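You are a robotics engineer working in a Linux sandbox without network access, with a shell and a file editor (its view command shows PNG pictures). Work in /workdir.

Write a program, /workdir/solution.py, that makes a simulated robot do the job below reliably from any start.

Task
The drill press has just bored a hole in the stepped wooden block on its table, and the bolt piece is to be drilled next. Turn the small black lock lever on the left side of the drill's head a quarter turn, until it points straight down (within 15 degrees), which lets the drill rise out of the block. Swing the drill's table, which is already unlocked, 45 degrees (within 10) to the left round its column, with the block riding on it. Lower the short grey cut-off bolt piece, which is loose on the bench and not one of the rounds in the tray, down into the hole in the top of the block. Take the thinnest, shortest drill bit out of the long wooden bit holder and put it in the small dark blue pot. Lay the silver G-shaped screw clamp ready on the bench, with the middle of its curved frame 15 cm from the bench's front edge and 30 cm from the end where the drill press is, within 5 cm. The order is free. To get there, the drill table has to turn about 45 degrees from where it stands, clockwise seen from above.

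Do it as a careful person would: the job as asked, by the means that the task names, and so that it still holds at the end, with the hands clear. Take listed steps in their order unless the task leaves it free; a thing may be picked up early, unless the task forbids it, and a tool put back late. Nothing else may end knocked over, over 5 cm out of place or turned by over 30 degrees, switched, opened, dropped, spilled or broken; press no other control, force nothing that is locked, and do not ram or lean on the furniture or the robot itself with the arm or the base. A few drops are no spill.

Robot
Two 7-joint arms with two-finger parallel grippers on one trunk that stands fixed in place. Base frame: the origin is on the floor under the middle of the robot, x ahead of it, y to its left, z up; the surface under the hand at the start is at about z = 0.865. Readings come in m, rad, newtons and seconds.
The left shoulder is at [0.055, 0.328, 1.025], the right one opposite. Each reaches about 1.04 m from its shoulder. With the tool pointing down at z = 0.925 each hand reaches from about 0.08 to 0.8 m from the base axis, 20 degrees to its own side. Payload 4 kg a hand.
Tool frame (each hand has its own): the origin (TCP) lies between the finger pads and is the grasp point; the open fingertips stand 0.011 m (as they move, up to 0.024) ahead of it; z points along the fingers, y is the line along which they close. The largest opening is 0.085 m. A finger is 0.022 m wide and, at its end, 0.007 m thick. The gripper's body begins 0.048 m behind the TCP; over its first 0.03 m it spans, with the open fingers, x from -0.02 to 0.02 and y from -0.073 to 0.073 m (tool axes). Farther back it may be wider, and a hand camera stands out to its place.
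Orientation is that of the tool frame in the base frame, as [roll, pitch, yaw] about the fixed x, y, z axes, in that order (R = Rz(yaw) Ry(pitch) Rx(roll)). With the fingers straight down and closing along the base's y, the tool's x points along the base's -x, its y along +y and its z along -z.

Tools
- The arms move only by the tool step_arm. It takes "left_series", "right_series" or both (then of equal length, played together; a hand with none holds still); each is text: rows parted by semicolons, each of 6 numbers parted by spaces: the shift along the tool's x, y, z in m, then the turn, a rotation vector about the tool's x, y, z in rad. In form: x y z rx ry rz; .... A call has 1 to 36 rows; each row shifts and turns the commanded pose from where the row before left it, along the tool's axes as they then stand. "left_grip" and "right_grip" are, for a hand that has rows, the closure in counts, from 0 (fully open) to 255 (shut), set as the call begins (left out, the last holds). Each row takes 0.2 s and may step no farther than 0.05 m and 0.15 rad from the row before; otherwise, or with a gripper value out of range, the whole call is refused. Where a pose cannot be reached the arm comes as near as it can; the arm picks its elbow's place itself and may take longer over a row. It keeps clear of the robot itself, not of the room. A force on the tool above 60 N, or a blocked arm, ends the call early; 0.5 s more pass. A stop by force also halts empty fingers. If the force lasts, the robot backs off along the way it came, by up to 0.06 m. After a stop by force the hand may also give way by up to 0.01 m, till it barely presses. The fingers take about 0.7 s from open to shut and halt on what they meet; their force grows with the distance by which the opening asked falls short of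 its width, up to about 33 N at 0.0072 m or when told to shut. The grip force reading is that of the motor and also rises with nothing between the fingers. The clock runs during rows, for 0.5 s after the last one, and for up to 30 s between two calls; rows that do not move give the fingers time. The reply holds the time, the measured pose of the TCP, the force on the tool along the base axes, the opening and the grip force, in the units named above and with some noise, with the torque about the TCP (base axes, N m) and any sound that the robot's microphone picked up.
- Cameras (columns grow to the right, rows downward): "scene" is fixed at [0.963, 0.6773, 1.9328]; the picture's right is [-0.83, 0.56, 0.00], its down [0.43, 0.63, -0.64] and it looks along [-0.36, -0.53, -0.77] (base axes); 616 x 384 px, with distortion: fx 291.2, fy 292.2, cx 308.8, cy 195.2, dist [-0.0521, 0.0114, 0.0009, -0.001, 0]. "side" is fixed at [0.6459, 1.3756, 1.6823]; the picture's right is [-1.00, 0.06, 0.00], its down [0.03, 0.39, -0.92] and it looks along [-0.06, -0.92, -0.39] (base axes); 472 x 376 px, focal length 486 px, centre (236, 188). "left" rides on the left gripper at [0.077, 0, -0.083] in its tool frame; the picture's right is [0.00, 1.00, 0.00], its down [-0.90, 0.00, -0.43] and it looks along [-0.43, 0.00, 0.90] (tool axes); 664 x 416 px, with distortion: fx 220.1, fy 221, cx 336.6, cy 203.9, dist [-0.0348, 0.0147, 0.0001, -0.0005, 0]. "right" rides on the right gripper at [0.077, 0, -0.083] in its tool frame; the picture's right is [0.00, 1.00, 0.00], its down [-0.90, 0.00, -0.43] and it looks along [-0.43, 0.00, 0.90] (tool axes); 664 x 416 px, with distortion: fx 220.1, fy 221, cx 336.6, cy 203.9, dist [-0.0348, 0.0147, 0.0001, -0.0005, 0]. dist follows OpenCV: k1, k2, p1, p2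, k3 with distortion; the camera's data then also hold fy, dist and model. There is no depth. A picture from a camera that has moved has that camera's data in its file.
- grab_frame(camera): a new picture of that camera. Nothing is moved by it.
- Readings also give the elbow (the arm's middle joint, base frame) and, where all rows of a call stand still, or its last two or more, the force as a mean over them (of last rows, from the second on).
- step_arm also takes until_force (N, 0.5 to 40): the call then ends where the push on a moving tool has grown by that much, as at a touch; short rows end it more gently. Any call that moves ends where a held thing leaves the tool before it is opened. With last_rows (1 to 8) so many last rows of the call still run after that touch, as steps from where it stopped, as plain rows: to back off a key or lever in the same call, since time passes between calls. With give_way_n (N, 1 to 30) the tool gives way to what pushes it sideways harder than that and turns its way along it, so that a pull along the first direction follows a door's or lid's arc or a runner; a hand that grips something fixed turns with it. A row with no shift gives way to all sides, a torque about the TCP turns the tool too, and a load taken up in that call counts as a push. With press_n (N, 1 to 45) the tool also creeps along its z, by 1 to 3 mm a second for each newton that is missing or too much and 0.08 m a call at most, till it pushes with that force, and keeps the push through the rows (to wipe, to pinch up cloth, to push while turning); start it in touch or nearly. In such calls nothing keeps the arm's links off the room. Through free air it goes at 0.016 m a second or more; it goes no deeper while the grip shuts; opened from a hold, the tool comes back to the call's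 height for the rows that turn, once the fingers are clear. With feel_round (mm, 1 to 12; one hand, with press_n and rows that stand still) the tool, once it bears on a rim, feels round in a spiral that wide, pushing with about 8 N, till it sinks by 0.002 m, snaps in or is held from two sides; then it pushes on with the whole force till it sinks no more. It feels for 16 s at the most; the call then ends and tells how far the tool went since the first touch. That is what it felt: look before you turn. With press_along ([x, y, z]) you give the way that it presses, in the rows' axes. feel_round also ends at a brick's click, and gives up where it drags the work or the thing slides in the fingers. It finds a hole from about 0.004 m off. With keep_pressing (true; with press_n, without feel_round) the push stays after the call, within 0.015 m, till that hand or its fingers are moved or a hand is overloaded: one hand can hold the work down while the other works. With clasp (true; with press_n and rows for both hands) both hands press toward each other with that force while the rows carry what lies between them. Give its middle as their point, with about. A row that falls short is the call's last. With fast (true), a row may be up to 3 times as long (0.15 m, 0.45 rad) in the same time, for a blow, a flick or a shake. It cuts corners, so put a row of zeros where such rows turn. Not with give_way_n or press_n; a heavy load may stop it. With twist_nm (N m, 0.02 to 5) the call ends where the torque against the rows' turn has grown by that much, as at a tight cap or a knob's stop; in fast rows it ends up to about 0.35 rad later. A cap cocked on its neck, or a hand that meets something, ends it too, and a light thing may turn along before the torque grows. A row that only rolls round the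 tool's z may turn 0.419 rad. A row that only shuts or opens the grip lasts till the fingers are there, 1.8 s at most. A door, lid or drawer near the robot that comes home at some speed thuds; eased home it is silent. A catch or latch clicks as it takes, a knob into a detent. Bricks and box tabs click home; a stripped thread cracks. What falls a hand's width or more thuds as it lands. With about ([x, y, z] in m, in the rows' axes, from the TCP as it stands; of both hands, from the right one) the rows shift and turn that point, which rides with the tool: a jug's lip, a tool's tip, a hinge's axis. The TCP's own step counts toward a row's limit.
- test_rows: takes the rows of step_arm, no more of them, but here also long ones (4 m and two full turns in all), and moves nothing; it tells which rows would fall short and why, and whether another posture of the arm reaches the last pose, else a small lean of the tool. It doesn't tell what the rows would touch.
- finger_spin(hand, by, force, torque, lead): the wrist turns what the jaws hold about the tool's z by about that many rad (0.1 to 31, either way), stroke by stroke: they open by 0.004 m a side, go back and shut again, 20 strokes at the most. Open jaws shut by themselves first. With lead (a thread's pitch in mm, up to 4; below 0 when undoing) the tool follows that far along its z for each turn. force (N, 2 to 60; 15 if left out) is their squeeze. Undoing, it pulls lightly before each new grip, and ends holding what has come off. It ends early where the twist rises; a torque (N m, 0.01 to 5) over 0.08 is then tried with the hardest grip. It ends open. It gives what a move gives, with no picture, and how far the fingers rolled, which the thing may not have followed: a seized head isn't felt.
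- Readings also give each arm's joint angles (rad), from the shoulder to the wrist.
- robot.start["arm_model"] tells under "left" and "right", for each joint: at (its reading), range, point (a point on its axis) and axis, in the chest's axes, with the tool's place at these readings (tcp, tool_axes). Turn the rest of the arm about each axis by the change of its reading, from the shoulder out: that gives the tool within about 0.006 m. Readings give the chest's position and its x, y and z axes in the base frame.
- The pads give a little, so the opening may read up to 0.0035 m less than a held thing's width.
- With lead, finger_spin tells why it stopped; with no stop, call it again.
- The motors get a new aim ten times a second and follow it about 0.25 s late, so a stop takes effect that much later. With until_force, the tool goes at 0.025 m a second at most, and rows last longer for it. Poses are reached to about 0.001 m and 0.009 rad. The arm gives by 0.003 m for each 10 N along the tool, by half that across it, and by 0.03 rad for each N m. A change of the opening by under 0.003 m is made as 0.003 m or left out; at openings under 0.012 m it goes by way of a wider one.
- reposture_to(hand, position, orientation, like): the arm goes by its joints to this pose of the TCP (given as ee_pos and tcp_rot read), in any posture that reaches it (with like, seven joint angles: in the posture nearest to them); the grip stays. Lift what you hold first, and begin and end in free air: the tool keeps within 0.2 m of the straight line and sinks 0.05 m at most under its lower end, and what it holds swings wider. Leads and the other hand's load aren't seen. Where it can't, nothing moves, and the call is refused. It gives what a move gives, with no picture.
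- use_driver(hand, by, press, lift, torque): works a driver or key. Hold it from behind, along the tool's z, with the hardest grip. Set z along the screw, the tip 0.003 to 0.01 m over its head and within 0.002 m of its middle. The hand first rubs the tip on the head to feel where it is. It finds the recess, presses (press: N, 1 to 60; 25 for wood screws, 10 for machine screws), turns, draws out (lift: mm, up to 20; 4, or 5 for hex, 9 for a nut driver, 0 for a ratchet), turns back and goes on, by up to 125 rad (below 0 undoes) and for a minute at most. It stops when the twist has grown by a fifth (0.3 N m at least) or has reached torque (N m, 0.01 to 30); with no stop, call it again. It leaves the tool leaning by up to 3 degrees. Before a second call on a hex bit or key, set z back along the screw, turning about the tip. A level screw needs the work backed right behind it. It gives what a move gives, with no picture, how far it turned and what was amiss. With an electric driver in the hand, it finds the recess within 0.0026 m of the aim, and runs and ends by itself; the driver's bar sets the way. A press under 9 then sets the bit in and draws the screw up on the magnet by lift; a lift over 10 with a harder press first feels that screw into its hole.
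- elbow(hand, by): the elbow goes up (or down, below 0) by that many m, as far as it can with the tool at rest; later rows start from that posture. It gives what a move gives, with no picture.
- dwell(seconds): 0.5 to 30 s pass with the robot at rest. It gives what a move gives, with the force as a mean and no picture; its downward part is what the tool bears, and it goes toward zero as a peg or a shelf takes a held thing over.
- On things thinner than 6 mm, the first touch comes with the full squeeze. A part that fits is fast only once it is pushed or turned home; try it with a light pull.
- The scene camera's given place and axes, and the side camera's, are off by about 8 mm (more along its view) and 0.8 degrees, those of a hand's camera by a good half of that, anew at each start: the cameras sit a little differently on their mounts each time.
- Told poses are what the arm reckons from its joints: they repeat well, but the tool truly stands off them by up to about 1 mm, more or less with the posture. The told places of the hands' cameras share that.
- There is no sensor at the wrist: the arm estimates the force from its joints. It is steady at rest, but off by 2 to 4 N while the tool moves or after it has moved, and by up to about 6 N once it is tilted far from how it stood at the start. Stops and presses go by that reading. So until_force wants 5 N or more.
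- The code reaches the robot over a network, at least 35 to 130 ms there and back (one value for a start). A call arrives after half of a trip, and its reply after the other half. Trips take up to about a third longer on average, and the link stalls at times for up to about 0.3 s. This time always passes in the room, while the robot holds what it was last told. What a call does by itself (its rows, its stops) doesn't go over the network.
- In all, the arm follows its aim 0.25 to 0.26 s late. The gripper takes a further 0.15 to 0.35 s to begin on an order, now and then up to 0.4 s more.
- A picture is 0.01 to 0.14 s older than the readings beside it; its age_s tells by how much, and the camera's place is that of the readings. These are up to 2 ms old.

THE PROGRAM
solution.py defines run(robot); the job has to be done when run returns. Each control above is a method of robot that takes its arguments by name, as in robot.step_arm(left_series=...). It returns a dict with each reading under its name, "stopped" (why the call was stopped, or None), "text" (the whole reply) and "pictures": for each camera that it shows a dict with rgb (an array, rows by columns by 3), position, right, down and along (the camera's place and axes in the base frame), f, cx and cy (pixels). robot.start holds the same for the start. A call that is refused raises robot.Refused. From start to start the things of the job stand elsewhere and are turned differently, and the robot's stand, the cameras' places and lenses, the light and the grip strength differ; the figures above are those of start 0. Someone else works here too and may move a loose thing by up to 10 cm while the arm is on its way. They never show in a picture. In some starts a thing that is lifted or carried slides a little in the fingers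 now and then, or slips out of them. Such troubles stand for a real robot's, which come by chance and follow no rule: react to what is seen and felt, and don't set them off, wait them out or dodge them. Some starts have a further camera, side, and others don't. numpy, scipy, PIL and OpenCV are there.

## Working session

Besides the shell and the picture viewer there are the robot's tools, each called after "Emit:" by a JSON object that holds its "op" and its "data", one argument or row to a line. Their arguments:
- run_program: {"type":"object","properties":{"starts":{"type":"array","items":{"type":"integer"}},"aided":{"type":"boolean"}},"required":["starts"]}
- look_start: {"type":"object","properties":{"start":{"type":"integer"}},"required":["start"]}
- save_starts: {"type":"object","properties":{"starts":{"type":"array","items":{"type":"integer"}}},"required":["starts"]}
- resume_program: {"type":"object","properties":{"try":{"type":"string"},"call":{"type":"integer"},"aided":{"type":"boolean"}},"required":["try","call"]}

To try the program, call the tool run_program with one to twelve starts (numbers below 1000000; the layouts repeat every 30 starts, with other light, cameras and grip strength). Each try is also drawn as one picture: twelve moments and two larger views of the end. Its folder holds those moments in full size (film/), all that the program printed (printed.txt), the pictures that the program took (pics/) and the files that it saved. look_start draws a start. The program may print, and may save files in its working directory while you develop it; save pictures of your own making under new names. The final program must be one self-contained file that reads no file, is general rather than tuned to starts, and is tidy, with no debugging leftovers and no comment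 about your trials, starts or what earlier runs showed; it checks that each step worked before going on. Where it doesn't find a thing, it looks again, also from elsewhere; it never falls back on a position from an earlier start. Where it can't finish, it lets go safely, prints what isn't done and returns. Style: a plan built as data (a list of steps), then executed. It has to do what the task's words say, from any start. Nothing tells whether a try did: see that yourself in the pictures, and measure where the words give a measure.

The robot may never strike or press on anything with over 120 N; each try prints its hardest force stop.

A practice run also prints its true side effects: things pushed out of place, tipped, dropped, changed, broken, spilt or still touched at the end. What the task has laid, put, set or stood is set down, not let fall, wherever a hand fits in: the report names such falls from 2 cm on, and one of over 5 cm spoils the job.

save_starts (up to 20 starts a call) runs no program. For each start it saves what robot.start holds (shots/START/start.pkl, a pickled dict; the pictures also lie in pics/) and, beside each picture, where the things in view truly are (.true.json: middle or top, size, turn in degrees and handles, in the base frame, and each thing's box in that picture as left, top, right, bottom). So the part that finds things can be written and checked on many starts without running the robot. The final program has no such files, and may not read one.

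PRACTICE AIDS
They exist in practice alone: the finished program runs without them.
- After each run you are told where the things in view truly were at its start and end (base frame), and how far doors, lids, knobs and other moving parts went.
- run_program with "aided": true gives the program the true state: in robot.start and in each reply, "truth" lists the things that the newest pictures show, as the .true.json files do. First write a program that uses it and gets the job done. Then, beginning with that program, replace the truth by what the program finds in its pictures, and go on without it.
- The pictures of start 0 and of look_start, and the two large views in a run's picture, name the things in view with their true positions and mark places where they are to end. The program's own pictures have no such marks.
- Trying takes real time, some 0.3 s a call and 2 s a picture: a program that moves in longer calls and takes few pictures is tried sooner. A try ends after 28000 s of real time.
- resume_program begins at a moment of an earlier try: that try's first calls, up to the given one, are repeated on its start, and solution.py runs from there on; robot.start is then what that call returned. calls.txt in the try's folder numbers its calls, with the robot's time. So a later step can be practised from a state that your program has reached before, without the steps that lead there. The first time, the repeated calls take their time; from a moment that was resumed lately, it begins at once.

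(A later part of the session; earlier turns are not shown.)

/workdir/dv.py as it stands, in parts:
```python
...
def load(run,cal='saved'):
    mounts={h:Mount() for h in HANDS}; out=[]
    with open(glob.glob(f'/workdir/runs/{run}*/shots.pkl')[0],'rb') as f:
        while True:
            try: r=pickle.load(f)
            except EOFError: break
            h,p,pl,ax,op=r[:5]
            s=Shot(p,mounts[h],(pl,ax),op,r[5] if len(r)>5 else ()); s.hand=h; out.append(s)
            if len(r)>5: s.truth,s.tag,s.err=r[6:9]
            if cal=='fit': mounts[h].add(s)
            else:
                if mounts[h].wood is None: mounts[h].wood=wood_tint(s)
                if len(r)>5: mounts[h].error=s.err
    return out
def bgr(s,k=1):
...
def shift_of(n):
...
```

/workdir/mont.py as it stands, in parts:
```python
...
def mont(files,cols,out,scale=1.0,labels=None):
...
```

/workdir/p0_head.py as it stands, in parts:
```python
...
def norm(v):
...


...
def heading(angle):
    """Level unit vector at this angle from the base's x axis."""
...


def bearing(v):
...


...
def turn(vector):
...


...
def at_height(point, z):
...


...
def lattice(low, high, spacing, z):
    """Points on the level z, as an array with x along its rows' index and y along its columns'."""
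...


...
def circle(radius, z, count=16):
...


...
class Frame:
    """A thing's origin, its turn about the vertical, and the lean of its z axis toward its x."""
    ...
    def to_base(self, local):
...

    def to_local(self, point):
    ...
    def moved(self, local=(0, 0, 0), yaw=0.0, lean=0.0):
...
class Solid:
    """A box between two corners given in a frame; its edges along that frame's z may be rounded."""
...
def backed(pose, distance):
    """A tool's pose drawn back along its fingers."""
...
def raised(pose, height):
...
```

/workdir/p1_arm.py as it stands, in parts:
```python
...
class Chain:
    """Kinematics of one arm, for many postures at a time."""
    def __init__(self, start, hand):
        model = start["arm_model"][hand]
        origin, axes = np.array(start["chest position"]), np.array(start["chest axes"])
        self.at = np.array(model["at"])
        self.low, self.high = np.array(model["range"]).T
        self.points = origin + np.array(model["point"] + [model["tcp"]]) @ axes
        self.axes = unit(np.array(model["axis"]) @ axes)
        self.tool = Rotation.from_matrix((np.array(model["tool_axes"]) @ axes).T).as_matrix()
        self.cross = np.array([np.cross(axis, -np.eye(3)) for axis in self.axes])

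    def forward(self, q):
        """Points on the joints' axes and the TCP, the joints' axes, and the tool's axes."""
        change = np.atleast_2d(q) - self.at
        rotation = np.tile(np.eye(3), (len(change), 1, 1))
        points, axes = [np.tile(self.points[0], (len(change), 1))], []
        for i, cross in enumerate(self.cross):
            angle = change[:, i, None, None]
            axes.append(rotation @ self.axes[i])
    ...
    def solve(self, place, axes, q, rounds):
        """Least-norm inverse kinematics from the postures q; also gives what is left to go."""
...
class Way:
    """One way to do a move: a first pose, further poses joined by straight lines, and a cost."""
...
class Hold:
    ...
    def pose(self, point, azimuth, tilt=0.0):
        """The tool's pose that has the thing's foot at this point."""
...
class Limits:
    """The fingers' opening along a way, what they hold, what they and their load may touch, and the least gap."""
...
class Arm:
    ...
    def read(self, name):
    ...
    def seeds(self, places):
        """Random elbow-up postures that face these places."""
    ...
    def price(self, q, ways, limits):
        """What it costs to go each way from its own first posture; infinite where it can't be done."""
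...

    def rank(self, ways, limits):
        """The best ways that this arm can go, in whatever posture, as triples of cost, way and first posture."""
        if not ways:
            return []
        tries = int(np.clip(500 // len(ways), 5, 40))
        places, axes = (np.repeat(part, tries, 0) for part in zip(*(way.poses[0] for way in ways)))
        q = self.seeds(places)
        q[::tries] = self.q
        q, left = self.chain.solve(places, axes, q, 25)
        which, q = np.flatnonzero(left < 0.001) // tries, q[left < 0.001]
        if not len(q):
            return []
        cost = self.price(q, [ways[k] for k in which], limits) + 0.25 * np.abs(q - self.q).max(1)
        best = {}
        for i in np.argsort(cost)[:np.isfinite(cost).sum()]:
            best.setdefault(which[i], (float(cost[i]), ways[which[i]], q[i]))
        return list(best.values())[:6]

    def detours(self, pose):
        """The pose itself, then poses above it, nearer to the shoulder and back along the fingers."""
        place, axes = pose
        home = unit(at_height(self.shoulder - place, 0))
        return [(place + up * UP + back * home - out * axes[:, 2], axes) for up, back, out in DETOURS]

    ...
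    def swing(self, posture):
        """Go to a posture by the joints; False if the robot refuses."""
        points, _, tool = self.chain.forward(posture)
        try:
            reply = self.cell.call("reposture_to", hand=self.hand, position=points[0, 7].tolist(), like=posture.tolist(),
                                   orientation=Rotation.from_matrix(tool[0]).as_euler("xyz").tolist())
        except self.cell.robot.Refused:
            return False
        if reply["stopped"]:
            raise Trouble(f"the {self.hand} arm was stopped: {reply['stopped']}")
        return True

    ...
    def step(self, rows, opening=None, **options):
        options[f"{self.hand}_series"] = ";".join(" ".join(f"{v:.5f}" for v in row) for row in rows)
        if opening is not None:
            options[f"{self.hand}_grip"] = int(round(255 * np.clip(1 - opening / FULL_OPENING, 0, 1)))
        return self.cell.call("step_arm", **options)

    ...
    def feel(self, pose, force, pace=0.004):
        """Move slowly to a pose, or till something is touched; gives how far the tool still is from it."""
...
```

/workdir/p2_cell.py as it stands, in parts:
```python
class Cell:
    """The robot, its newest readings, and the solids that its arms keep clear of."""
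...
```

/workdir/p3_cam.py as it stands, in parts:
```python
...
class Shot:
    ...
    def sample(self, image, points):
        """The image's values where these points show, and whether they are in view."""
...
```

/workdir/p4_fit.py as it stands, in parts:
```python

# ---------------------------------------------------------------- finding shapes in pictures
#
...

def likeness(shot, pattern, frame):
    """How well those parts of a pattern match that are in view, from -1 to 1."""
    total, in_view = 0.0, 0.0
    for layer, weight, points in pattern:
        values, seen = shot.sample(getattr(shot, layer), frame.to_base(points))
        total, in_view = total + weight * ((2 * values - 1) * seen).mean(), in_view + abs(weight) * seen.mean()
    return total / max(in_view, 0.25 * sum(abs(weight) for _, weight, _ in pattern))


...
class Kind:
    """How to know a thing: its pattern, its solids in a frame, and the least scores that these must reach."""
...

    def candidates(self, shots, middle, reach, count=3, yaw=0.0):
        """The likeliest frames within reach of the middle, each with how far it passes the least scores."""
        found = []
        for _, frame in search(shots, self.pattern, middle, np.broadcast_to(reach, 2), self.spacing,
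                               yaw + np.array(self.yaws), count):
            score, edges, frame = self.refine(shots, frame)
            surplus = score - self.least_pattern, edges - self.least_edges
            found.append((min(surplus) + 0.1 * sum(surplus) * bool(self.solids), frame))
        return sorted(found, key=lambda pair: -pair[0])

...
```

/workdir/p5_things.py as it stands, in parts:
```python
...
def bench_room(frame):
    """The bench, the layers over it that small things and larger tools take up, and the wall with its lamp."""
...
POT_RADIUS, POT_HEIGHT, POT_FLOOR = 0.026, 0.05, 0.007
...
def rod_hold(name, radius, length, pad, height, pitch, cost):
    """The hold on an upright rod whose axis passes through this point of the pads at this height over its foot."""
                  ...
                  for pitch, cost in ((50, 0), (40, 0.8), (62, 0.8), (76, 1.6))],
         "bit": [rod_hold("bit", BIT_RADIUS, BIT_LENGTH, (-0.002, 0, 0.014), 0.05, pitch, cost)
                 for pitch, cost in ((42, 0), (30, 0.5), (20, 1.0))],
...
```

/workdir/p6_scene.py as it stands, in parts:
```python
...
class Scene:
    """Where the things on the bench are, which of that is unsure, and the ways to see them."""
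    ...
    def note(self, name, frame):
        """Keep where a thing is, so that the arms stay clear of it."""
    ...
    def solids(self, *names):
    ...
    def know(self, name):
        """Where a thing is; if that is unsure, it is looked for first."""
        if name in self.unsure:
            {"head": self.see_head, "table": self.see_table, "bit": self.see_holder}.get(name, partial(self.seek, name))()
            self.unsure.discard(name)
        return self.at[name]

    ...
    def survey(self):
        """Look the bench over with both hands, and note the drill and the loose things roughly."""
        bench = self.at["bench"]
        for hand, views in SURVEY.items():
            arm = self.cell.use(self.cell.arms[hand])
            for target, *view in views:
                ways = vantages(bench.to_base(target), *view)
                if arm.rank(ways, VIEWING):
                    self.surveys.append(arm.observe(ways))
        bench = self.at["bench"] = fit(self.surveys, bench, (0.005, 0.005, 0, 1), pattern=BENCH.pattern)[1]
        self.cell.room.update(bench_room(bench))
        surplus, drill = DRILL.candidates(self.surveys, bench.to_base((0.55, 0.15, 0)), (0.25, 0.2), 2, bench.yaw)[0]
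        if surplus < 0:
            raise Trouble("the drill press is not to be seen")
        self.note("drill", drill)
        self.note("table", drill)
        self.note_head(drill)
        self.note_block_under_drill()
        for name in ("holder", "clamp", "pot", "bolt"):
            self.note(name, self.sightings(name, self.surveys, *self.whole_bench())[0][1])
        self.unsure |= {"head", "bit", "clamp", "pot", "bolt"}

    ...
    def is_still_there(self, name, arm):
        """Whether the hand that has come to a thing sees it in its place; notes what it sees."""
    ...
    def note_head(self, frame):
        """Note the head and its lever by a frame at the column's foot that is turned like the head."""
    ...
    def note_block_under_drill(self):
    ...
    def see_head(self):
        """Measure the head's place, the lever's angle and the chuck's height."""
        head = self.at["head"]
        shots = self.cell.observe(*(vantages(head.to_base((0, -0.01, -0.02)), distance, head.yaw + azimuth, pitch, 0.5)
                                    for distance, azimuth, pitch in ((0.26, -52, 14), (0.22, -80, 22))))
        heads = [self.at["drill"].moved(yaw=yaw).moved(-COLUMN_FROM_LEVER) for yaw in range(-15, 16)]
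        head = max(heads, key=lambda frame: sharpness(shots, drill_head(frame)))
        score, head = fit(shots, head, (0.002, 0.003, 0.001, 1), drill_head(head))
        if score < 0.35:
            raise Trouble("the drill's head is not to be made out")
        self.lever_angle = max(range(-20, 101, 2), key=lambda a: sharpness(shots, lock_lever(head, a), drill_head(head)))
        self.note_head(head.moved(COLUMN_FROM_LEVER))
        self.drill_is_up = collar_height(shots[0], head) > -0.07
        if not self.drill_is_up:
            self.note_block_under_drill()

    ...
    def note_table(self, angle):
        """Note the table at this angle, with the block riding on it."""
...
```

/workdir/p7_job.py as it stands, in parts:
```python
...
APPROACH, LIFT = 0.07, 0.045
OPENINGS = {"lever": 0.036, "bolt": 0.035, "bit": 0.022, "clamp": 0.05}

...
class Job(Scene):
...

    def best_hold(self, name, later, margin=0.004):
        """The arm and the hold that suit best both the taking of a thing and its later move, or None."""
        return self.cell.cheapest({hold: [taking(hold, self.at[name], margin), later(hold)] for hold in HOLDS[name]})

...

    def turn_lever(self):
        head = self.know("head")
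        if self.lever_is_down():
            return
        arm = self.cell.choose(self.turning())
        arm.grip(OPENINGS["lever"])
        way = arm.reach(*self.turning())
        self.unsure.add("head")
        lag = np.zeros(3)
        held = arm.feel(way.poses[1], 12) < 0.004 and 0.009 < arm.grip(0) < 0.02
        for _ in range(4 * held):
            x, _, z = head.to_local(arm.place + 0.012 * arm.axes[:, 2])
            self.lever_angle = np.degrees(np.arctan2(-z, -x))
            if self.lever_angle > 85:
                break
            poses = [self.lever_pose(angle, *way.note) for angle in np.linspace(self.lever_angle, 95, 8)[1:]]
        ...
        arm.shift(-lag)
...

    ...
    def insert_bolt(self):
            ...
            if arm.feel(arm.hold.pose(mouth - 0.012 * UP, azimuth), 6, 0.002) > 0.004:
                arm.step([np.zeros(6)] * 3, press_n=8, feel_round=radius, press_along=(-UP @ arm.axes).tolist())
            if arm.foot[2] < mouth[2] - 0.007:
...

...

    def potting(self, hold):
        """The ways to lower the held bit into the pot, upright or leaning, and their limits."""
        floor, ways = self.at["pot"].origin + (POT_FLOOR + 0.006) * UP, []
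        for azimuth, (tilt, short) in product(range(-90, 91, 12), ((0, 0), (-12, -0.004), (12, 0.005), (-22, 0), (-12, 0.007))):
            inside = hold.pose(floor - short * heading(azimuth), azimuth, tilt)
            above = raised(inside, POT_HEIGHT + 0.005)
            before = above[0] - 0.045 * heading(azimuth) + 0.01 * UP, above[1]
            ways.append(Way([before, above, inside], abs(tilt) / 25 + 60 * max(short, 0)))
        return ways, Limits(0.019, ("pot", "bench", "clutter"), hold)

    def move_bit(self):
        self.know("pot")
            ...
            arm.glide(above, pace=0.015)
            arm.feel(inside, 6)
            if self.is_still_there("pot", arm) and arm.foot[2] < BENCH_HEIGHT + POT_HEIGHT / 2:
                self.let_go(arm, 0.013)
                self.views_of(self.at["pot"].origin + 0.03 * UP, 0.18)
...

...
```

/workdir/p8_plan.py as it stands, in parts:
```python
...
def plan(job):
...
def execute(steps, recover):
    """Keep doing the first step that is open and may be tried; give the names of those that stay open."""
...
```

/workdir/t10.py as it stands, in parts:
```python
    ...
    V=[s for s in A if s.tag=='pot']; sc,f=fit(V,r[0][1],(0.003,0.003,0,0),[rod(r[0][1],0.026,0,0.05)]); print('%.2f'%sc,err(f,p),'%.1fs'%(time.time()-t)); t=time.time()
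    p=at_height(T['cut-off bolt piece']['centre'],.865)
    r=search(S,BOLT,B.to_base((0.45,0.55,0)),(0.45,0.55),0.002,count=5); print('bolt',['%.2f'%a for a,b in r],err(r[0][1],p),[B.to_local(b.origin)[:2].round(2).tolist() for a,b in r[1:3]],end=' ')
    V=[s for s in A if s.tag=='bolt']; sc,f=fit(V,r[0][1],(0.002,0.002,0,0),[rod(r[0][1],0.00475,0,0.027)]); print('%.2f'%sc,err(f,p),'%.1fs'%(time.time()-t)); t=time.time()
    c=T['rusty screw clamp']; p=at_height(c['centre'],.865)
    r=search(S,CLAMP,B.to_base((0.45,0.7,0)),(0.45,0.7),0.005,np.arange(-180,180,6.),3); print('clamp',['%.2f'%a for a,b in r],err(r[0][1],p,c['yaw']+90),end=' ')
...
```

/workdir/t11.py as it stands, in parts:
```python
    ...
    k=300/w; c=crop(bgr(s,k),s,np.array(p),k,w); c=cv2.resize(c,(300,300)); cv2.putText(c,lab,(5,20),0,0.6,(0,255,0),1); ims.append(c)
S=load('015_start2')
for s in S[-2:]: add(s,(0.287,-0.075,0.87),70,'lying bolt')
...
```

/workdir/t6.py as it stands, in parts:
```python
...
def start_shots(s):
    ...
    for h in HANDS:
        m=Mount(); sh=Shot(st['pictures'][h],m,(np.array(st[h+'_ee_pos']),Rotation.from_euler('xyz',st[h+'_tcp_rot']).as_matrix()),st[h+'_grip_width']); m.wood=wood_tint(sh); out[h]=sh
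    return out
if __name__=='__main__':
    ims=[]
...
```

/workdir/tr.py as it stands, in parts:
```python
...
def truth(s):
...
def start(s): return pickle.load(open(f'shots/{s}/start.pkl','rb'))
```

```bash
cd /workdir && cat > dev.py <<'EOF'
import json,pickle,sys,time,os,traceback
import numpy as np
import dv
from dv import *
np.set_printoptions(precision=4,suppress=True,linewidth=200)
def patch(robot):
    if 'arm_model' not in robot.start: robot.start['arm_model']=pickle.load(open('/workdir/shots/0/start.pkl','rb'))['arm_model']
CN=[0,0]; LOGF=['log.txt']
def LOG(*a):
    with open(LOGF[0],'a') as f: print('[%d %.0fs]'%(CN[0],CN[1]),*a,file=f)
def wrapf(owner,name,fmt):
    f=getattr(owner,name) if not isinstance(owner,dict) else owner[name]
    def g(*a,**k):
        t=time.process_time(); r=f(*a,**k)
        try:
            m=fmt(r,*a,**k)
            if m: LOG('  '+name,m,'cpu%.1f'%(time.process_time()-t))
        except Exception as e: LOG('logerr',name,repr(e))
        return r
    if isinstance(owner,dict): owner[name]=g
    else: setattr(owner,name,g)
NAMES=dict(bolt='cut-off bolt piece',pot='dip pot',clamp='rusty screw clamp',bit='3 mm drill bit',block='holding block bore',holder='3 mm drill bit',head='quill lock lever',table='drill table',drill='drill table')
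WATCH={'cut-off bolt piece':'bolt','dip pot':'pot','rusty screw clamp':'clamp','3 mm drill bit':'bit','holding block bore':'block'}
LAST={}; TRACK=[False]
def watch(c,r):
    if 'truth' in r: c.truth={t['name']:t for t in r['truth']}
    for t in r.get('truth',()):
        n=WATCH.get(t['name'])
        if not n: continue
        p=np.array(t.get('centre',t.get('top'))); held=next((a for a in c.arms.values() if a.hold and a.hold.name==n),None)
        if held: LOG('  HELD',n,(((p-held.place)@held.axes)*1000).round(0),'vs foot',((p-held.foot)*1000).round(0),'tilt',t.get('tilt'),'yaw',t.get('yaw'),'w %.4f'%held.opening)
        elif n in LAST and norm(p-LAST[n])>0.005: LOG('  MOVED',n,LAST[n],'->',p,'tilt',t.get('tilt'),'yaw',t.get('yaw'))
        LAST[n]=p
class Spy:
    def __init__(s,robot): s.robot=robot; s.start=robot.start; s.Refused=robot.Refused; s.cell=None
    def __getattr__(s,control):
        def f(**a):
            c=s.cell; CN[0]+=1
            try: r=getattr(s.robot,control)(**a)
            except s.Refused as e: LOG('REFUSED',control,str(e)[:150]); raise
            if 't' in r: CN[1]=r['t']; c.reading=r
            watch(c,r)
            if control in('step_arm','reposture_to'):
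                h='left' if 'left_series' in a or a.get('hand')=='left' else 'right'; arm=c.arms[h]
                ex={k:v for k,v in r.items() if not k.startswith(('left_','right_','chest')) and 'allow a turn' not in k and k not in('t','stopped','text','pictures','truth','arm_model','stops so far')}
                LOG(control[:4],h[0],arm.place.round(4),'F',arm.read('force').round(1),'w %.4f f%.0f'%(arm.opening,arm.read('finger_force')),{k:v for k,v in a.items() if k not in('left_series','right_series','hand','position','like','orientation','press_along')} or '',r['stopped'] or '',ex or '')
                if TRACK[0] and arm.hold: CN[0]+=1; watch(c,s.robot.grab_frame(camera=h))
            return r
        return f
_init=Cell.__init__
def init(self,robot):
    spy=Spy(robot); spy.cell=self; _init(self,spy)
Cell.__init__=init
def vs(job,name,f):
    t=(getattr(job.cell,'truth',None) or {}).get(NAMES[name])
    if not t: return ''
    if name=='head': return 'true pivot %s now %s'%(t['pivot'],t['now'])
    if name in('table','drill'): return 'err %s now %s'%(((f.origin-t['pivot'])[:2]*1000).round(1),t['now'])
    p=np.array(t.get('centre',t.get('top'))); return 'err %s true %s yaw %s tilt %s'%(((f.origin-p)[:2]*1000).round(1),p,t.get('yaw'),t.get('tilt'))
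def azp(ax): return 'az %.0f p %.0f'%(bearing(-np.cross(UP,ax[:,1])),np.degrees(np.arctan2(-ax[2,2],ax[2,0])))
wrapf(Scene,'note',lambda r,j,n,f:'%s %s %.1f %.0f %s'%(n,f.origin,f.yaw,f.lean,vs(j,n,f)))
wrapf(Scene,'sightings',lambda r,j,n,sh,m,re:'%s n=%d '%(n,len(sh))+' '.join('%.2f@%s'%(a,b.origin[:2].round(3)) for a,b in r[:3]))
wrapf(Arm,'reach',lambda r,a,w,l:'%s %d ways %s'%(a.hand[0],len(w),azp(r.poses[-1][1])))
wrapf(Arm,'reposture',lambda r,a,w,l:'REPOSTURE '+a.hand)
wrapf(Job,'best_hold',lambda r,j,n,*a:'%s %s'%(n,r and (r[0].hand,r[1].pitch)))
wrapf(Scene,'see_head',lambda r,j:'lever %s up %s'%(j.lever_angle,j.drill_is_up))
wrapf(dv.__dict__,'collar_height',lambda r,*a:'%.3f'%r)
wrapf(dv.__dict__,'likeness',lambda r,*a:'%.2f'%r)
wrapf(Kind,'recheck',lambda r,*a:'ok' if r else 'FAILED')
wrapf(dv.__dict__,'fit',lambda r,sh,f,sp,solids=(),pattern=(),screens=():'%.2f d=%s %.1f'%(r[0],((r[1].origin-f.origin)*1000).round(1),r[1].yaw-f.yaw) if sys._getframe(3).f_code.co_name!='candidates' else None)
_look=Arm.look
def look(self):
    s=_look(self); c=self.cell; fr=sys._getframe(1)
    tag=[]
    while fr and fr.f_code.co_name not in('run','do'): tag.append(fr.f_code.co_name); fr=fr.f_back
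    tag='/'.join(t for t in tag[::-1] if t not in('g','observe','<listcomp>','execute','know'))
    pic=dict(rgb=s.rgb.astype(np.uint8),position=s.told_place,right=s.told_axes[:,0],down=s.told_axes[:,1],along=s.told_axes[:,2],f=s.focal[0],fy=s.focal[1],cx=s.centre[0],cy=s.centre[1],dist=s.lens)
    with open('shots.pkl','ab') as f: pickle.dump((self.hand,pic,self.place,self.axes,self.opening,s.blockers,getattr(c,'truth',None),'%d %s'%(CN[0],tag),self.mount.error.copy()),f)
    LOG('look',tag); return s
Arm.look=look
_plan=dv.plan
def logged_plan(job):
    steps=_plan(job)
    for s in steps:
        def do(f=s.do,n=s.name):
            LOG('=====',n)
            try: f()
            except Trouble as e: LOG('TROUBLE',e); raise
            except Exception: LOG('CRASH',traceback.format_exc()); raise
        s.do=do
    rec=job.recover
    def recover():
        try: rec()
        except Exception: LOG('RECOVER FAILED',traceback.format_exc()); raise
    job.recover=recover
    return steps
dv.plan=logged_plan
EOF
cat > solution.py <<'EOF'
import sys,os; sys.path.insert(0,'/workdir')
import dev
def run(robot):
    dev.TRACK[0]=True
    dev.dv.run(robot)
EOF
cat > fake.py <<'EOF'
"""kinematic dry run of the plan"""
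import sys,dev,dv,tr,os
from dev import *
class Fake:
    class Refused(Exception): pass
    def __init__(s,n):
        s.start=tr.start(n); s.r={k:v for k,v in s.start.items() if k not in('pictures','arm_model','truth')}; s.ch={h:Chain(s.start,h) for h in HANDS}
        s.width=0; s.rows=0; s.swings=0; s.job=None; s.gap=[]
        for h in HANDS: s.set(h,np.array(s.r[h+'_joint angles']))
    def set(s,h,q):
        p,_,R=s.ch[h].forward(q); s.r.update({h+'_joint angles':q,h+'_ee_pos':p[0,7],h+'_tcp_rot':Rotation.from_matrix(R[0]).as_euler('xyz')})
    def out(s): return dict(s.r,stopped=None)
    def dwell(s,seconds): return s.out()
    def reposture_to(s,hand,position,like,orientation): s.swings+=1; s.set(hand,np.array(like)); s.r['t']+=4; return s.out()
    def step_arm(s,**a):
        h='left' if 'left_series' in a else 'right'; ch=s.ch[h]; q=np.array(s.r[h+'_joint angles'])[None]; p,_,R=ch.forward(q); p,R=p[0,7],R[0]
        for row in a[h+'_series'].split(';'):
            v=np.array(row.split(),float); assert norm(v[:3])<=0.05 and norm(v[3:])<=0.15
            p=p+R@v[:3]; R=R@turn(v[3:]); q,_=ch.solve(p[None],R[None],q,6); s.r['t']+=0.2
        s.set(h,q[0]); s.r['t']+=0.7
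        if h+'_grip' in a: s.r[h+'_grip_width']=max(0.085*(1-a[h+'_grip']/255),s.width if a[h+'_grip']==255 else 0)
        return s.out()
def dry(n,moved=None):
    T=tr.truth(n); rob=Fake(n); sh=shift_of(n); B=Frame(np.array([0.2,-0.38,0.865])+sh)
    true={k:Frame(at_height(T[NAMES[k]]['centre'],0.865),T[NAMES[k]]['yaw']+90 if k=='clamp' else 0) for k in('bolt','pot','clamp')}
    for k,d in (moved or {}).items(): true[k]=Frame(B.to_base([d[0],d[1],0]),true[k].yaw+(d[2] if len(d)>2 else 0))
    true['holder']=B.moved((0.71,0.816,0),HY); true['drill']=B.moved((0.581,0.08,0))
    LOGF[0]='/tmp/fake%d.txt'%n; open(LOGF[0],'w').close()
    Arm.look=lambda self:None
    def find_bench(j):
        j.at['bench']=B; j.cell.room.update(bench_room(B),head=[Solid(B,(0.32,-0.1,0),(0.9,0.25,1))],holder=[Solid(B,(0.6,0.4,0),(0.9,1.0,0.15))])
    Scene.find_bench=find_bench
    dv.fit=lambda shots,frame,*a,**k:(1.0,frame)
    dv.evidence=lambda shots,l,p:np.ones(p.shape[:-1])
    DRILL.candidates=lambda *a:[(1,true['drill'])]
    Scene.sightings=lambda j,name,*a:[(1,j.at[name] if name in j.at and name!='holder' else true[name])]
    Kind.recheck=lambda k,shot,f:f
    def sharp(shots,solids,screens=()):
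        fr=sys._getframe(1); j=rob.job; f=solids[0].frame
        if len(solids)==5: return -abs(f.yaw-5)
        if len(solids)==2: return -abs(f.lean-90-j.lever_angle)
        return -abs(f.yaw-j.at['table'].yaw)
    dv.sharpness=sharp
    dv.collar_height=lambda *a:-0.057 if rob.job.lever_angle>80 else -0.09
    job=rob.job=Job(rob)
    def grip(self,o,g=GRIP):
        f=sys._getframe(1); rob.width={'turn_lever':0.0147,'pick':f.f_locals.get('hold') and f.f_locals['hold'].width}.get(f.f_code.co_name,0); return g(self,o)
    Arm.grip=grip
    t=time.process_time(); undone=execute(dv.plan(job),job.recover)
    L=open(LOGF[0]).read().split('\n')
    print(n,moved or '','undone',undone,'t %.0f cpu %.0f calls %d swings %d'%(rob.r['t'],time.process_time()-t,CN[0],rob.swings),[l.split('best_hold ')[1].split(' cpu')[0].replace("'",'').replace(' ','') for l in L if 'best_hold' in l],flush=True); CN[0]=0
GRIP=Arm.grip; HY=0
if __name__=='__main__':
    import glob
    HY=float(os.environ.get('HY',0))
    for n in map(int,sys.argv[1:]): dry(n)
EOF
grep -h "note holder" runs/015_start*/log.txt | head -4
```

```text
[29 52s]   note holder [0.9615 0.3381 0.865 ] -0.3 0 err [1.5 2.1] true [0.96  0.336 0.903] yaw 30.0 tilt 180 cpu0.0
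[122 263s]   note holder [0.9604 0.3364 0.865 ] -0.0 0 err [0.4 0.4] true [0.96  0.336 0.903] yaw 30.0 tilt 180 cpu0.0
[30 51s]   note holder [0.911  0.4889 0.865 ] -0.1 0 err [1.  2.9] true [0.91  0.486 0.903] yaw 30.0 tilt 180 cpu0.0
[110 245s]   note holder [0.9097 0.4871 0.865 ] 0.0 0 err [-0.3  1.1] true [0.91  0.486 0.903] yaw 30.0 tilt 180 cpu0.0
```

```bash
cd /workdir && export OMP_NUM_THREADS=1 OPENBLAS_NUM_THREADS=1 && (timeout 550 python fake.py 0 10 17 19 > /tmp/a.txt 2>&1 & timeout 550 python fake.py 2 4 23 29 > /tmp/b.txt 2>&1; wait; cat /tmp/a.txt /tmp/b.txt)
```

```text
0  undone [] t 296 cpu 28 calls 156 swings 6 ['boltNone', 'bolt(right,50)', 'bolt(right,50)', 'bolt(right,50)', 'bolt(right,50)', 'bit(left,42)', 'clamp(left,90)']
10  undone [] t 251 cpu 23 calls 134 swings 2 ['bolt(left,50)', 'bolt(left,50)', 'bit(left,42)', 'clamp(left,90)']
17  undone [] t 277 cpu 25 calls 137 swings 3 ['bolt(right,50)', 'bolt(right,50)', 'bit(left,42)', 'clamp(right,90)']
19  undone [] t 283 cpu 23 calls 149 swings 5 ['boltNone', 'bolt(left,50)', 'bolt(left,50)', 'bolt(right,50)', 'bolt(left,50)', 'bit(left,42)', 'clamp(left,90)']
2  undone [] t 270 cpu 26 calls 140 swings 6 ['bolt(right,50)', 'bolt(left,50)', 'bit(left,42)', 'clamp(left,90)']
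put the bit in the pot: neither arm finds a clear way to the bit
put the bit in the pot: neither arm finds a clear way to the bit
put the bit in the pot: neither arm finds a clear way to the bit
put the bit in the pot: neither arm finds a clear way to the bit
put the bit in the pot: neither arm finds a clear way to the bit
put the bit in the pot: neither arm finds a clear way to the bit
4  undone ['put the bit in the pot'] t 276 cpu 32 calls 153 swings 5 ['boltNone', 'bolt(right,50)', 'bolt(right,50)', 'bolt(right,50)', 'bolt(right,50)', 'bitNone', 'bitNone', 'bitNone', 'bitNone', 'bitNone', 'bitNone', 'clamp(right,90)']
put the bit in the pot: neither arm finds a clear way to the bit
put the bit in the pot: neither arm finds a clear way to the bit
put the bit in the pot: neither arm finds a clear way to the bit
put the bit in the pot: neither arm finds a clear way to the bit
put the bit in the pot: neither arm finds a clear way to the bit
put the bit in the pot: neither arm finds a clear way to the bit
23  undone ['put the bit in the pot'] t 265 cpu 31 calls 143 swings 5 ['bolt(right,50)', 'bolt(right,50)', 'bitNone', 'bitNone', 'bitNone', 'bitNone', 'bitNone', 'bitNone', 'clamp(right,90)']
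29  undone [] t 274 cpu 23 calls 138 swings 3 ['bolt(right,50)', 'bolt(right,50)', 'bit(left,42)', 'clamp(left,75)']
```

```bash
cd /workdir && cat > t14.py <<'EOF'
from fake import *
def scene(n,pot=None):
    T=tr.truth(n); rob=Fake(n); sh=shift_of(n); B=Frame(np.array([0.2,-0.38,0.865])+sh); j=Job(rob); LOGF[0]='/dev/null'
    j.at['bench']=B; j.cell.room.update(bench_room(B)); d=B.moved((0.581,0.08,0)); j.note('drill',d); j.note('table',d); j.note_head(d.moved(yaw=5)); j.note_block_under_drill(); j.note_table(45)
    j.note('holder',B.moved((0.71,0.816,0))); j.note('bit',B.moved((0.71,0.816,0.008)))
    for k in('pot','clamp','bolt'): j.note(k,Frame(at_height(T[NAMES[k]]['centre'],0.865),T[NAMES[k]]['yaw']+90 if k=='clamp' else 0))
    if pot is not None: j.note('pot',B.moved((*pot,0)))
    return j
if __name__=='__main__':
  for n in map(int,sys.argv[1:]):
    j=scene(n); a=j.cell.arms['left']
    if n==int(sys.argv[1]): print(a.chain.low,a.chain.high,norm(np.diff(a.chain.points,axis=0)))
    out=[]
    for fall in (0.006,0.018,0.03,0.043,0.055,0.07):
        res=[]
        for hold in [rod_hold("bit", BIT_RADIUS, BIT_LENGTH, (-0.002, 0, 0.016), 0.054, p, 0) for p in (54,42,30,20)]:
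            ways=[]
            for az,tilt,short in product(range(-66,40,6),(0,-7,-14,-22,10),(-0.012,0,0.012)):
                inside=hold.pose(j.at['pot'].origin+(POT_FLOOR+fall)*UP-(short+0.02*np.sin(np.radians(tilt)))*heading(az),az,tilt)
                ways.append(Way([raised(inside,max(0.055-fall,0.005)),inside],note=(hold.pitch,az,tilt,short)))
            r=a.rank(ways,Limits(0.016,("pot","bench","clutter"),hold,alone=True))
            if r: res.append((round(r[0][0],1),r[0][1].note,round(r[0][2][3],2)))
        if res: out.append((fall,min(res)))
        if len(out)>1: break
    print(n,'D %.3f'%norm((j.at['pot'].origin-a.shoulder)[:2]),out,flush=True)
EOF
export OMP_NUM_THREADS=1 OPENBLAS_NUM_THREADS=1; (timeout 550 python t14.py 4 23 26 2 3 6 > /tmp/a.txt 2>&1 & timeout 550 python t14.py 25 29 7 9 10 15 > /tmp/b.txt 2>&1; wait; cat /tmp/a.txt /tmp/b.txt | sed 's/np.float64//g')
```

```text
[-3.0543 -2.1991 -3.0543  0.0349 -3.0543 -2.042  -3.0543] [3.0543 2.1991 3.0543 2.5307 3.0543 2.042  3.0543] [0.1285 0.2105 0.2105 0.2085 0.106  0.1674 0.1421]
4 D 1.006 [(0.006, (1.6, (42, 0, -22, 0.012), (0.52))), (0.018, (1.3, (42, 0, -22, 0.012), (0.51)))]
23 D 0.981 [(0.043, (2.4, (42, -36, -7, 0.012), (0.14))), (0.055, (1.4, (42, -30, -7, 0.012), (0.37)))]
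26 D 0.991 [(0.055, (1.7, (42, -30, -7, 0.012), (0.19))), (0.07, (0.8, (54, -36, -22, 0.012), (0.28)))]
2 D 0.958 [(0.006, (0.7, (20, -6, 10, -0.012), (0.51))), (0.018, (0.7, (20, -6, 10, -0.012), (0.5)))]
3 D 0.993 [(0.055, (2.2, (30, 6, -7, -0.012), (0.29))), (0.07, (1.8, (30, 6, -7, -0.012), (0.24)))]
6 D 0.988 [(0.006, (0.8, (20, 0, 10, 0.012), (0.35))), (0.018, (0.8, (20, 0, 10, 0.012), (0.36)))]
[-3.0543 -2.1991 -3.0543  0.0349 -3.0543 -2.042  -3.0543] [3.0543 2.1991 3.0543 2.5307 3.0543 2.042  3.0543] [0.1285 0.2104 0.2105 0.2085 0.1059 0.1675 0.142 ]
25 D 1.032 [(0.006, (1.3, (20, -18, 0, 0), (0.28))), (0.018, (1.1, (30, -12, -14, -0.012), (0.27)))]
29 D 0.999 [(0.006, (0.6, (20, -24, 10, 0.012), (0.42))), (0.018, (0.6, (42, -24, -14, 0), (0.53)))]
7 D 0.975 [(0.07, (1.4, (42, 0, -7, 0), (0.19)))]
9 D 0.990 [(0.006, (0.6, (20, -6, 10, 0), (0.37))), (0.018, (0.6, (20, -6, 10, 0.012), (0.52)))]
10 D 1.004 [(0.006, (0.6, (20, 6, 10, 0.012), (0.26))), (0.018, (0.6, (20, 6, 10, 0.012), (0.25)))]
15 D 0.999 [(0.006, (0.6, (20, -6, 10, 0.012), (0.37))), (0.018, (0.6, (20, -6, 10, 0.012), (0.36)))]
```

```bash
cd /workdir && python - <<'EOF'
s=open('p1_arm.py').read()
old=s[s.index('    def rank(self, ways, limits):'):s.index('    def detours(self, pose):')]
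new='''    def rate(self, ways, limits):
        """For each way that this arm can go, in whatever posture, its cost, itself and its first posture."""
        tries = int(np.clip(400 // len(ways), 6, 40))
        places, axes = (np.repeat(part, tries, 0) for part in zip(*(way.poses[0] for way in ways)))
        q = self.seeds(places)
        q[::tries] = self.q
        q, left = self.chain.solve(places, axes, q, 25)
        which, q = np.flatnonzero(left < 0.001) // tries, q[left < 0.001]
        if not len(q):
            return []
        cost = self.price(q, [ways[k] for k in which], limits) + 0.25 * np.abs(q - self.q).max(1)
        best = {}
        for i in np.argsort(cost)[:np.isfinite(cost).sum()]:
            best.setdefault(which[i], (float(cost[i]), ways[which[i]], q[i]))
        return list(best.values())

    def rank(self, ways, limits):
        """The few best ways, rated."""
        ways, best = sorted((way for way in ways if self.chain.spans(way.poses)), key=lambda way: way.cost), []
        for first in range(0, len(ways), 50):
            if best and best[0][0] < ways[first].cost + 0.6:
                break
            best = sorted(best + self.rate(ways[first:first + 50], limits), key=lambda rated: rated[0])[:6]
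        return best

'''
s=s.replace(old,new)
s=s.replace('''        self.cross = np.array([np.cross(axis, -np.eye(3)) for axis in self.axes])

''','''        self.cross = np.array([np.cross(axis, -np.eye(3)) for axis in self.axes])
        lengths = norm(np.diff(self.points, axis=0))
        self.arm_length, self.hand_length = lengths[1:5].sum(), lengths[5:].sum()

    def spans(self, poses):
        """Whether the arm is long enough for these poses."""
        return all(norm(backed(pose, self.hand_length)[0] - self.points[1]) < self.arm_length for pose in poses)

''')
open('p1_arm.py','w').write(s)
s=open('p5_things.py').read()
s=s.replace('''(-0.002, 0, 0.014), 0.05, pitch, cost)''','''(-0.002, 0, 0.016), 0.053, pitch, cost)''')
open('p5_things.py','w').write(s)
s=open('p7_job.py').read()
old=s[s.index('    def potting(self, hold):'):s.index('    def move_bit(self):')]
new='''    def potting(self, hold):
        """The ways to lower the held bit into the pot, as deep as the hand has room for, and their limits."""
        ways = []
        for (height, cost), azimuth, (tilt, short) in product(POT_RELEASES, range(-72, 73, 6), POT_LEANS):
            foot = self.at["pot"].origin + (POT_FLOOR + height) * UP - short * heading(azimuth)
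            inside = hold.pose(foot, azimuth, tilt)
            above = raised(inside, max(POT_HEIGHT + 0.005 - height, 0.003))
            ways.append(Way([backed(above, 0.045), above, inside], cost + abs(tilt) / 25 + 30 * abs(short)))
        return ways, Limits(0.016, ("pot", "bench", "clutter"), hold)

'''
s=s.replace(old,new)
s=s.replace('''OPENINGS = {''','''POT_RELEASES = ((0.008, 0), (0.018, 1.5), (0.03, 3), (0.043, 5), (0.055, 9), (0.07, 14))  # height over the floor, cost
POT_LEANS = ((0, 0), (0, 0.011), (10, 0.011), (-8, 0.009), (-8, -0.011), (-22, 0))  # tilt, how far short of the middle
OPENINGS = {''')
s=s.replace('''            arm.feel(inside, 6)
            if self.is_still_there("pot", arm) and arm.foot[2] < BENCH_HEIGHT + POT_HEIGHT / 2:
''','''            if arm.feel(inside, 6) < 0.015 and self.is_still_there("pot", arm):
''')
open('p7_job.py','w').write(s)
s=open('fake.py').read()
s=s.replace("if 'best_hold' in l],flush=True)","if 'best_hold' in l],'foot',getattr(job,'zz',None),flush=True)").replace("    t=time.process_time(); undone","""    def lg(arm,gap=0.016,f=job.let_go):
        if arm.hold.name=='bit': job.zz='%.3f %s q4 %.2f'%(arm.foot[2]-0.872,azp(arm.axes),arm.q[3])
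        f(arm,gap)
    job.let_go=lg
    t=time.process_time(); undone""")
open('fake.py','w').write(s)
EOF
export OMP_NUM_THREADS=1 OPENBLAS_NUM_THREADS=1 && (timeout 570 python fake.py $(seq 0 14) > /tmp/a.txt 2>&1 & timeout 570 python fake.py $(seq 15 29) > /tmp/b.txt 2>&1; wait; cat /tmp/a.txt /tmp/b.txt | tr -d "'" | sed 's/right/R/g;s/left/L/g')
```

```text
0  undone [] t 286 cpu 27 calls 153 swings 4 [boltNone, bolt(L,50), bolt(L,50), bolt(R,50), bolt(L,50), bit(L,42), clamp(L,90)] foot 0.008 az 150 p 42 q4 1.17
1  undone [] t 269 cpu 21 calls 139 swings 7 [bolt(R,50), bolt(R,50), bit(L,42), clamp(L,90)] foot 0.008 az 144 p 42 q4 0.69
2  undone [] t 266 cpu 22 calls 138 swings 5 [bolt(L,50), bolt(L,50), bit(L,30), clamp(L,90)] foot 0.008 az -168 p 30 q4 0.42
swing the table: the R hand fell short of a pose (out of reach)
3  undone [] t 282 cpu 23 calls 143 swings 7 [bolt(R,50), bolt(L,50), bit(L,30), clamp(L,90)] foot 0.070 az -180 p 30 q4 0.39
4  undone [] t 318 cpu 32 calls 159 swings 7 [boltNone, bolt(R,50), bolt(R,50), bolt(R,50), bolt(R,50), bit(L,42), clamp(R,90)] foot 0.008 az -180 p 20 q4 0.47
5  undone [] t 268 cpu 21 calls 139 swings 6 [bolt(R,50), bolt(R,50), bit(L,42), clamp(L,90)] foot 0.008 az 174 p 42 q4 1.25
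6  undone [] t 279 cpu 26 calls 145 swings 7 [bolt(L,50), bolt(L,50), bit(L,30), clamp(L,90)] foot 0.008 az 180 p 30 q4 0.35
swing the table: the R hand fell short of a pose (out of reach)
7  undone [] t 255 cpu 24 calls 137 swings 3 [bolt(L,50), bolt(L,50), bit(L,30), clamp(L,90)] foot 0.070 az 180 p 30 q4 0.45
8  undone [] t 270 cpu 22 calls 139 swings 4 [bolt(R,50), bolt(L,50), bit(L,42), clamp(L,90)] foot 0.008 az 144 p 42 q4 1.21
9  undone [] t 268 cpu 22 calls 138 swings 4 [bolt(R,50), bolt(L,50), bit(L,30), clamp(L,90)] foot 0.008 az 174 p 30 q4 0.52
put the bit in the pot: the L arm finds no clear way
put the bit in the pot: the L arm finds no clear way
put the bit in the pot: the L arm finds no clear way
put the bit in the pot: the L arm finds no clear way
put the bit in the pot: the L arm finds no clear way
put the bit in the pot: the L arm finds no clear way
10  undone [put the bit in the pot] t 413 cpu 39 calls 235 swings 2 [bolt(L,50), bolt(L,50), bit(L,30), bit(L,30), bit(L,30), bit(L,30), bit(L,30), bit(L,30), clamp(L,90)] foot 0.008 az -162 p 22 q4 0.46
11  undone [] t 292 cpu 24 calls 146 swings 6 [bolt(R,50), bolt(R,50), bit(L,42), clamp(L,90)] foot 0.008 az 144 p 42 q4 0.92
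12  undone [] t 256 cpu 18 calls 134 swings 4 [bolt(R,50), bolt(L,50), bit(L,42), clamp(L,90)] foot 0.008 az 132 p 42 q4 1.75
13  undone [] t 253 cpu 22 calls 134 swings 2 [bolt(R,50), bolt(L,50), bit(L,42), clamp(L,90)] foot 0.008 az 138 p 42 q4 0.99
14  undone [] t 259 cpu 21 calls 136 swings 4 [bolt(R,50), bolt(L,50), bit(L,42), clamp(L,90)] foot 0.008 az 150 p 42 q4 1.39
15  undone [] t 278 cpu 24 calls 143 swings 6 [bolt(L,50), bolt(L,50), bit(L,30), clamp(L,90)] foot 0.008 az 174 p 30 q4 0.38
16  undone [] t 261 cpu 21 calls 136 swings 6 [bolt(R,50), bolt(L,50), bit(L,42), clamp(L,90)] foot 0.008 az 120 p 42 q4 1.43
17  undone [] t 269 cpu 23 calls 137 swings 5 [bolt(R,50), bolt(R,50), bit(L,42), clamp(L,75)] foot 0.008 az 138 p 42 q4 1.22
lay the clamp ready: neither arm finds a clear way to the clamp
lay the clamp ready: neither arm finds a clear way to the clamp
lay the clamp ready: neither arm finds a clear way to the clamp
lay the clamp ready: neither arm finds a clear way to the clamp
lay the clamp ready: neither arm finds a clear way to the clamp
lay the clamp ready: neither arm finds a clear way to the clamp
lay the clamp ready: neither arm finds a clear way to the clamp
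lay the clamp ready: neither arm finds a clear way to the clamp
18  undone [lay the clamp ready] t 254 cpu 21 calls 143 swings 3 [bolt(R,50), bolt(R,50), bit(L,30), clampNone, clampNone, clampNone, clampNone, clampNone, clampNone, clampNone, clampNone] foot 0.008 az 114 p 30 q4 1.34
19  undone [] t 281 cpu 23 calls 150 swings 4 [boltNone, bolt(R,50), bolt(R,50), bolt(R,50), bolt(L,50), bit(L,42), clamp(L,90)] foot 0.008 az 126 p 42 q4 1.28
20  undone [] t 269 cpu 24 calls 140 swings 7 [bolt(R,50), bolt(L,50), bit(L,42), clamp(L,90)] foot 0.008 az 144 p 42 q4 0.93
21  undone [] t 265 cpu 21 calls 137 swings 5 [bolt(R,50), bolt(R,50), bit(L,42), clamp(L,90)] foot 0.008 az 132 p 42 q4 0.76
22  undone [] t 267 cpu 21 calls 139 swings 7 [bolt(R,40), bolt(R,50), bit(L,42), clamp(L,90)] foot 0.008 az 168 p 42 q4 1.27
23  undone [] t 254 cpu 26 calls 135 swings 3 [bolt(R,50), bolt(R,50), bit(L,42), clamp(L,90)] foot 0.055 az 144 p 34 q4 0.22
24  undone [] t 260 cpu 19 calls 136 swings 4 [bolt(L,50), bolt(L,50), bit(L,42), clamp(L,90)] foot 0.008 az 156 p 42 q4 1.38
25  undone [] t 296 cpu 24 calls 146 swings 9 [bolt(R,50), bolt(R,50), bit(L,42), clamp(L,90)] foot 0.008 az 174 p 20 q4 0.36
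put the bit in the pot: the L arm finds no clear way
put the bit in the pot: the L arm finds no clear way
put the bit in the pot: the L arm finds no clear way
put the bit in the pot: the L arm finds no clear way
put the bit in the pot: the L arm finds no clear way
put the bit in the pot: the L arm finds no clear way
26  undone [put the bit in the pot] t 408 cpu 52 calls 239 swings 5 [bolt(R,50), bolt(R,50), bit(L,42), bit(L,42), bit(L,42), bit(L,42), bit(L,42), bit(L,42), clamp(R,90)] foot 0.055 az 150 p 34 q4 0.35
27  undone [] t 256 cpu 21 calls 133 swings 3 [bolt(R,50), bolt(R,50), bit(L,42), clamp(R,90)] foot 0.008 az 138 p 42 q4 1.16
28  undone [] t 262 cpu 22 calls 138 swings 5 [bolt(R,50), bolt(R,50), bit(L,42), clamp(L,90)] foot 0.008 az 108 p 42 q4 0.67
29  undone [] t 275 cpu 22 calls 139 swings 3 [bolt(R,50), bolt(R,50), bit(L,30), clamp(L,75)] foot 0.008 az 156 p 30 q4 0.41
```

```bash
cd /workdir && sed -i "s/bearing(-np.cross(UP,ax\[:,1\]))/bearing(np.cross(UP,ax[:,1]))/" dev.py && grep -A14 "===== move_clamp" runs/015_start2/log.txt | cut -c1-200 | tail -3; grep -B1 -A3 "HELD clamp" runs/015_start2/log.txt | cut -c1-170 | head -12; cat > /tmp/v.py <<'EOF'
import sys; sys.path.insert(0,'/workdir')
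from dv import *
S=[s for s in load('015_start2') if 'clamp' in s.tag]
t=S[0].truth['rusty screw clamp']; print(t['centre'],t['yaw'],[s.tag for s in S])
F=Frame(at_height(t['centre'],0.865),t['yaw']+90)
ims=[]
for s,z in ((S[0],0.012),(S[0],0.022)):
    P=lattice((-0.09,-0.17),(0.07,0.10),0.0004,z); v,_=s.sample(s.rgb,F.to_base(P)); im=bgr(v)
    for x in np.arange(-0.08,0.07,0.02): cv2.putText(im,'%d'%round(x*1000),(0,int((x+0.09)/0.0004)),0,0.35,(0,255,255)); 
    for y in np.arange(-0.16,0.1,0.02): cv2.putText(im,'%d'%round(y*1000),(int((y+0.17)/0.0004),395),0,0.35,(0,255,255))
    for x in np.arange(-0.08,0.07,0.02):
        for y in np.arange(-0.16,0.1,0.02): cv2.circle(im,(int((y+0.17)/0.0004),int((x+0.09)/0.0004)),1,(0,255,0),-1)
    ims.append(im)
print(F.to_local(S[0].place))
mont([ims[0],bgr(S[0])],2,'/workdir/v/a.png',labels=['',''])
EOF
python /tmp/v.py
```

```text
[117 266s] step l [0.5887 0.1802 0.8918] F [ 1.1 -0.6  1. ] w 0.0249 f25 {'left_grip': 255}  
[117 266s]   HELD clamp [ 14. -37.  15.] tilt 0 yaw -90.0 w 0.0249
[118 266s]   HELD clamp [ 14. -37.  15.] tilt 0 yaw -90.0 w 0.0249
[117 266s] step l [0.5887 0.1802 0.8918] F [ 1.1 -0.6  1. ] w 0.0249 f25 {'left_grip': 255}  
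[117 266s]   HELD clamp [ 14. -37.  15.] tilt 0 yaw -90.0 w 0.0249
[118 266s]   HELD clamp [ 14. -37.  15.] tilt 0 yaw -90.0 w 0.0249
[119 267s] step l [0.5897 0.1802 0.9364] F [ 0.  -0.8 -9.5] w 0.0249 f25   
[119 267s]   HELD clamp [ 14. -37.  15.] tilt 2 yaw -91.0 w 0.0249
[120 267s]   HELD clamp [ 14. -37.  15.] tilt 2 yaw -91.0 w 0.0249
[121 268s]   HELD clamp [ 14. -37.  15.] tilt 2 yaw -91.0 w 0.0249
[122 268s]   HELD clamp [ 14. -37.  15.] tilt 2 yaw -91.0 w 0.0249
[122 268s] look move_clamp
[122 268s]   rank l 21 ways cost 0.62 direct True az -91 p 90 cpu2.5
[122 268s]   rank l 21 ways cost 0.62 direct True az -91 p 90 cpu2.6
[123 278s] step l [ 0.3797 -0.0475  0.9368] F [-0.1 -0.8 -8.4] w 0.0249 f25   
[0.552, 0.195, 0.877] -90.0 ['115 move_clamp/close_in', '122 move_clamp', '135 move_clamp/seek/views_of', '138 move_clamp/seek/views_of']
[0.0428 0.0616 0.2262]
```

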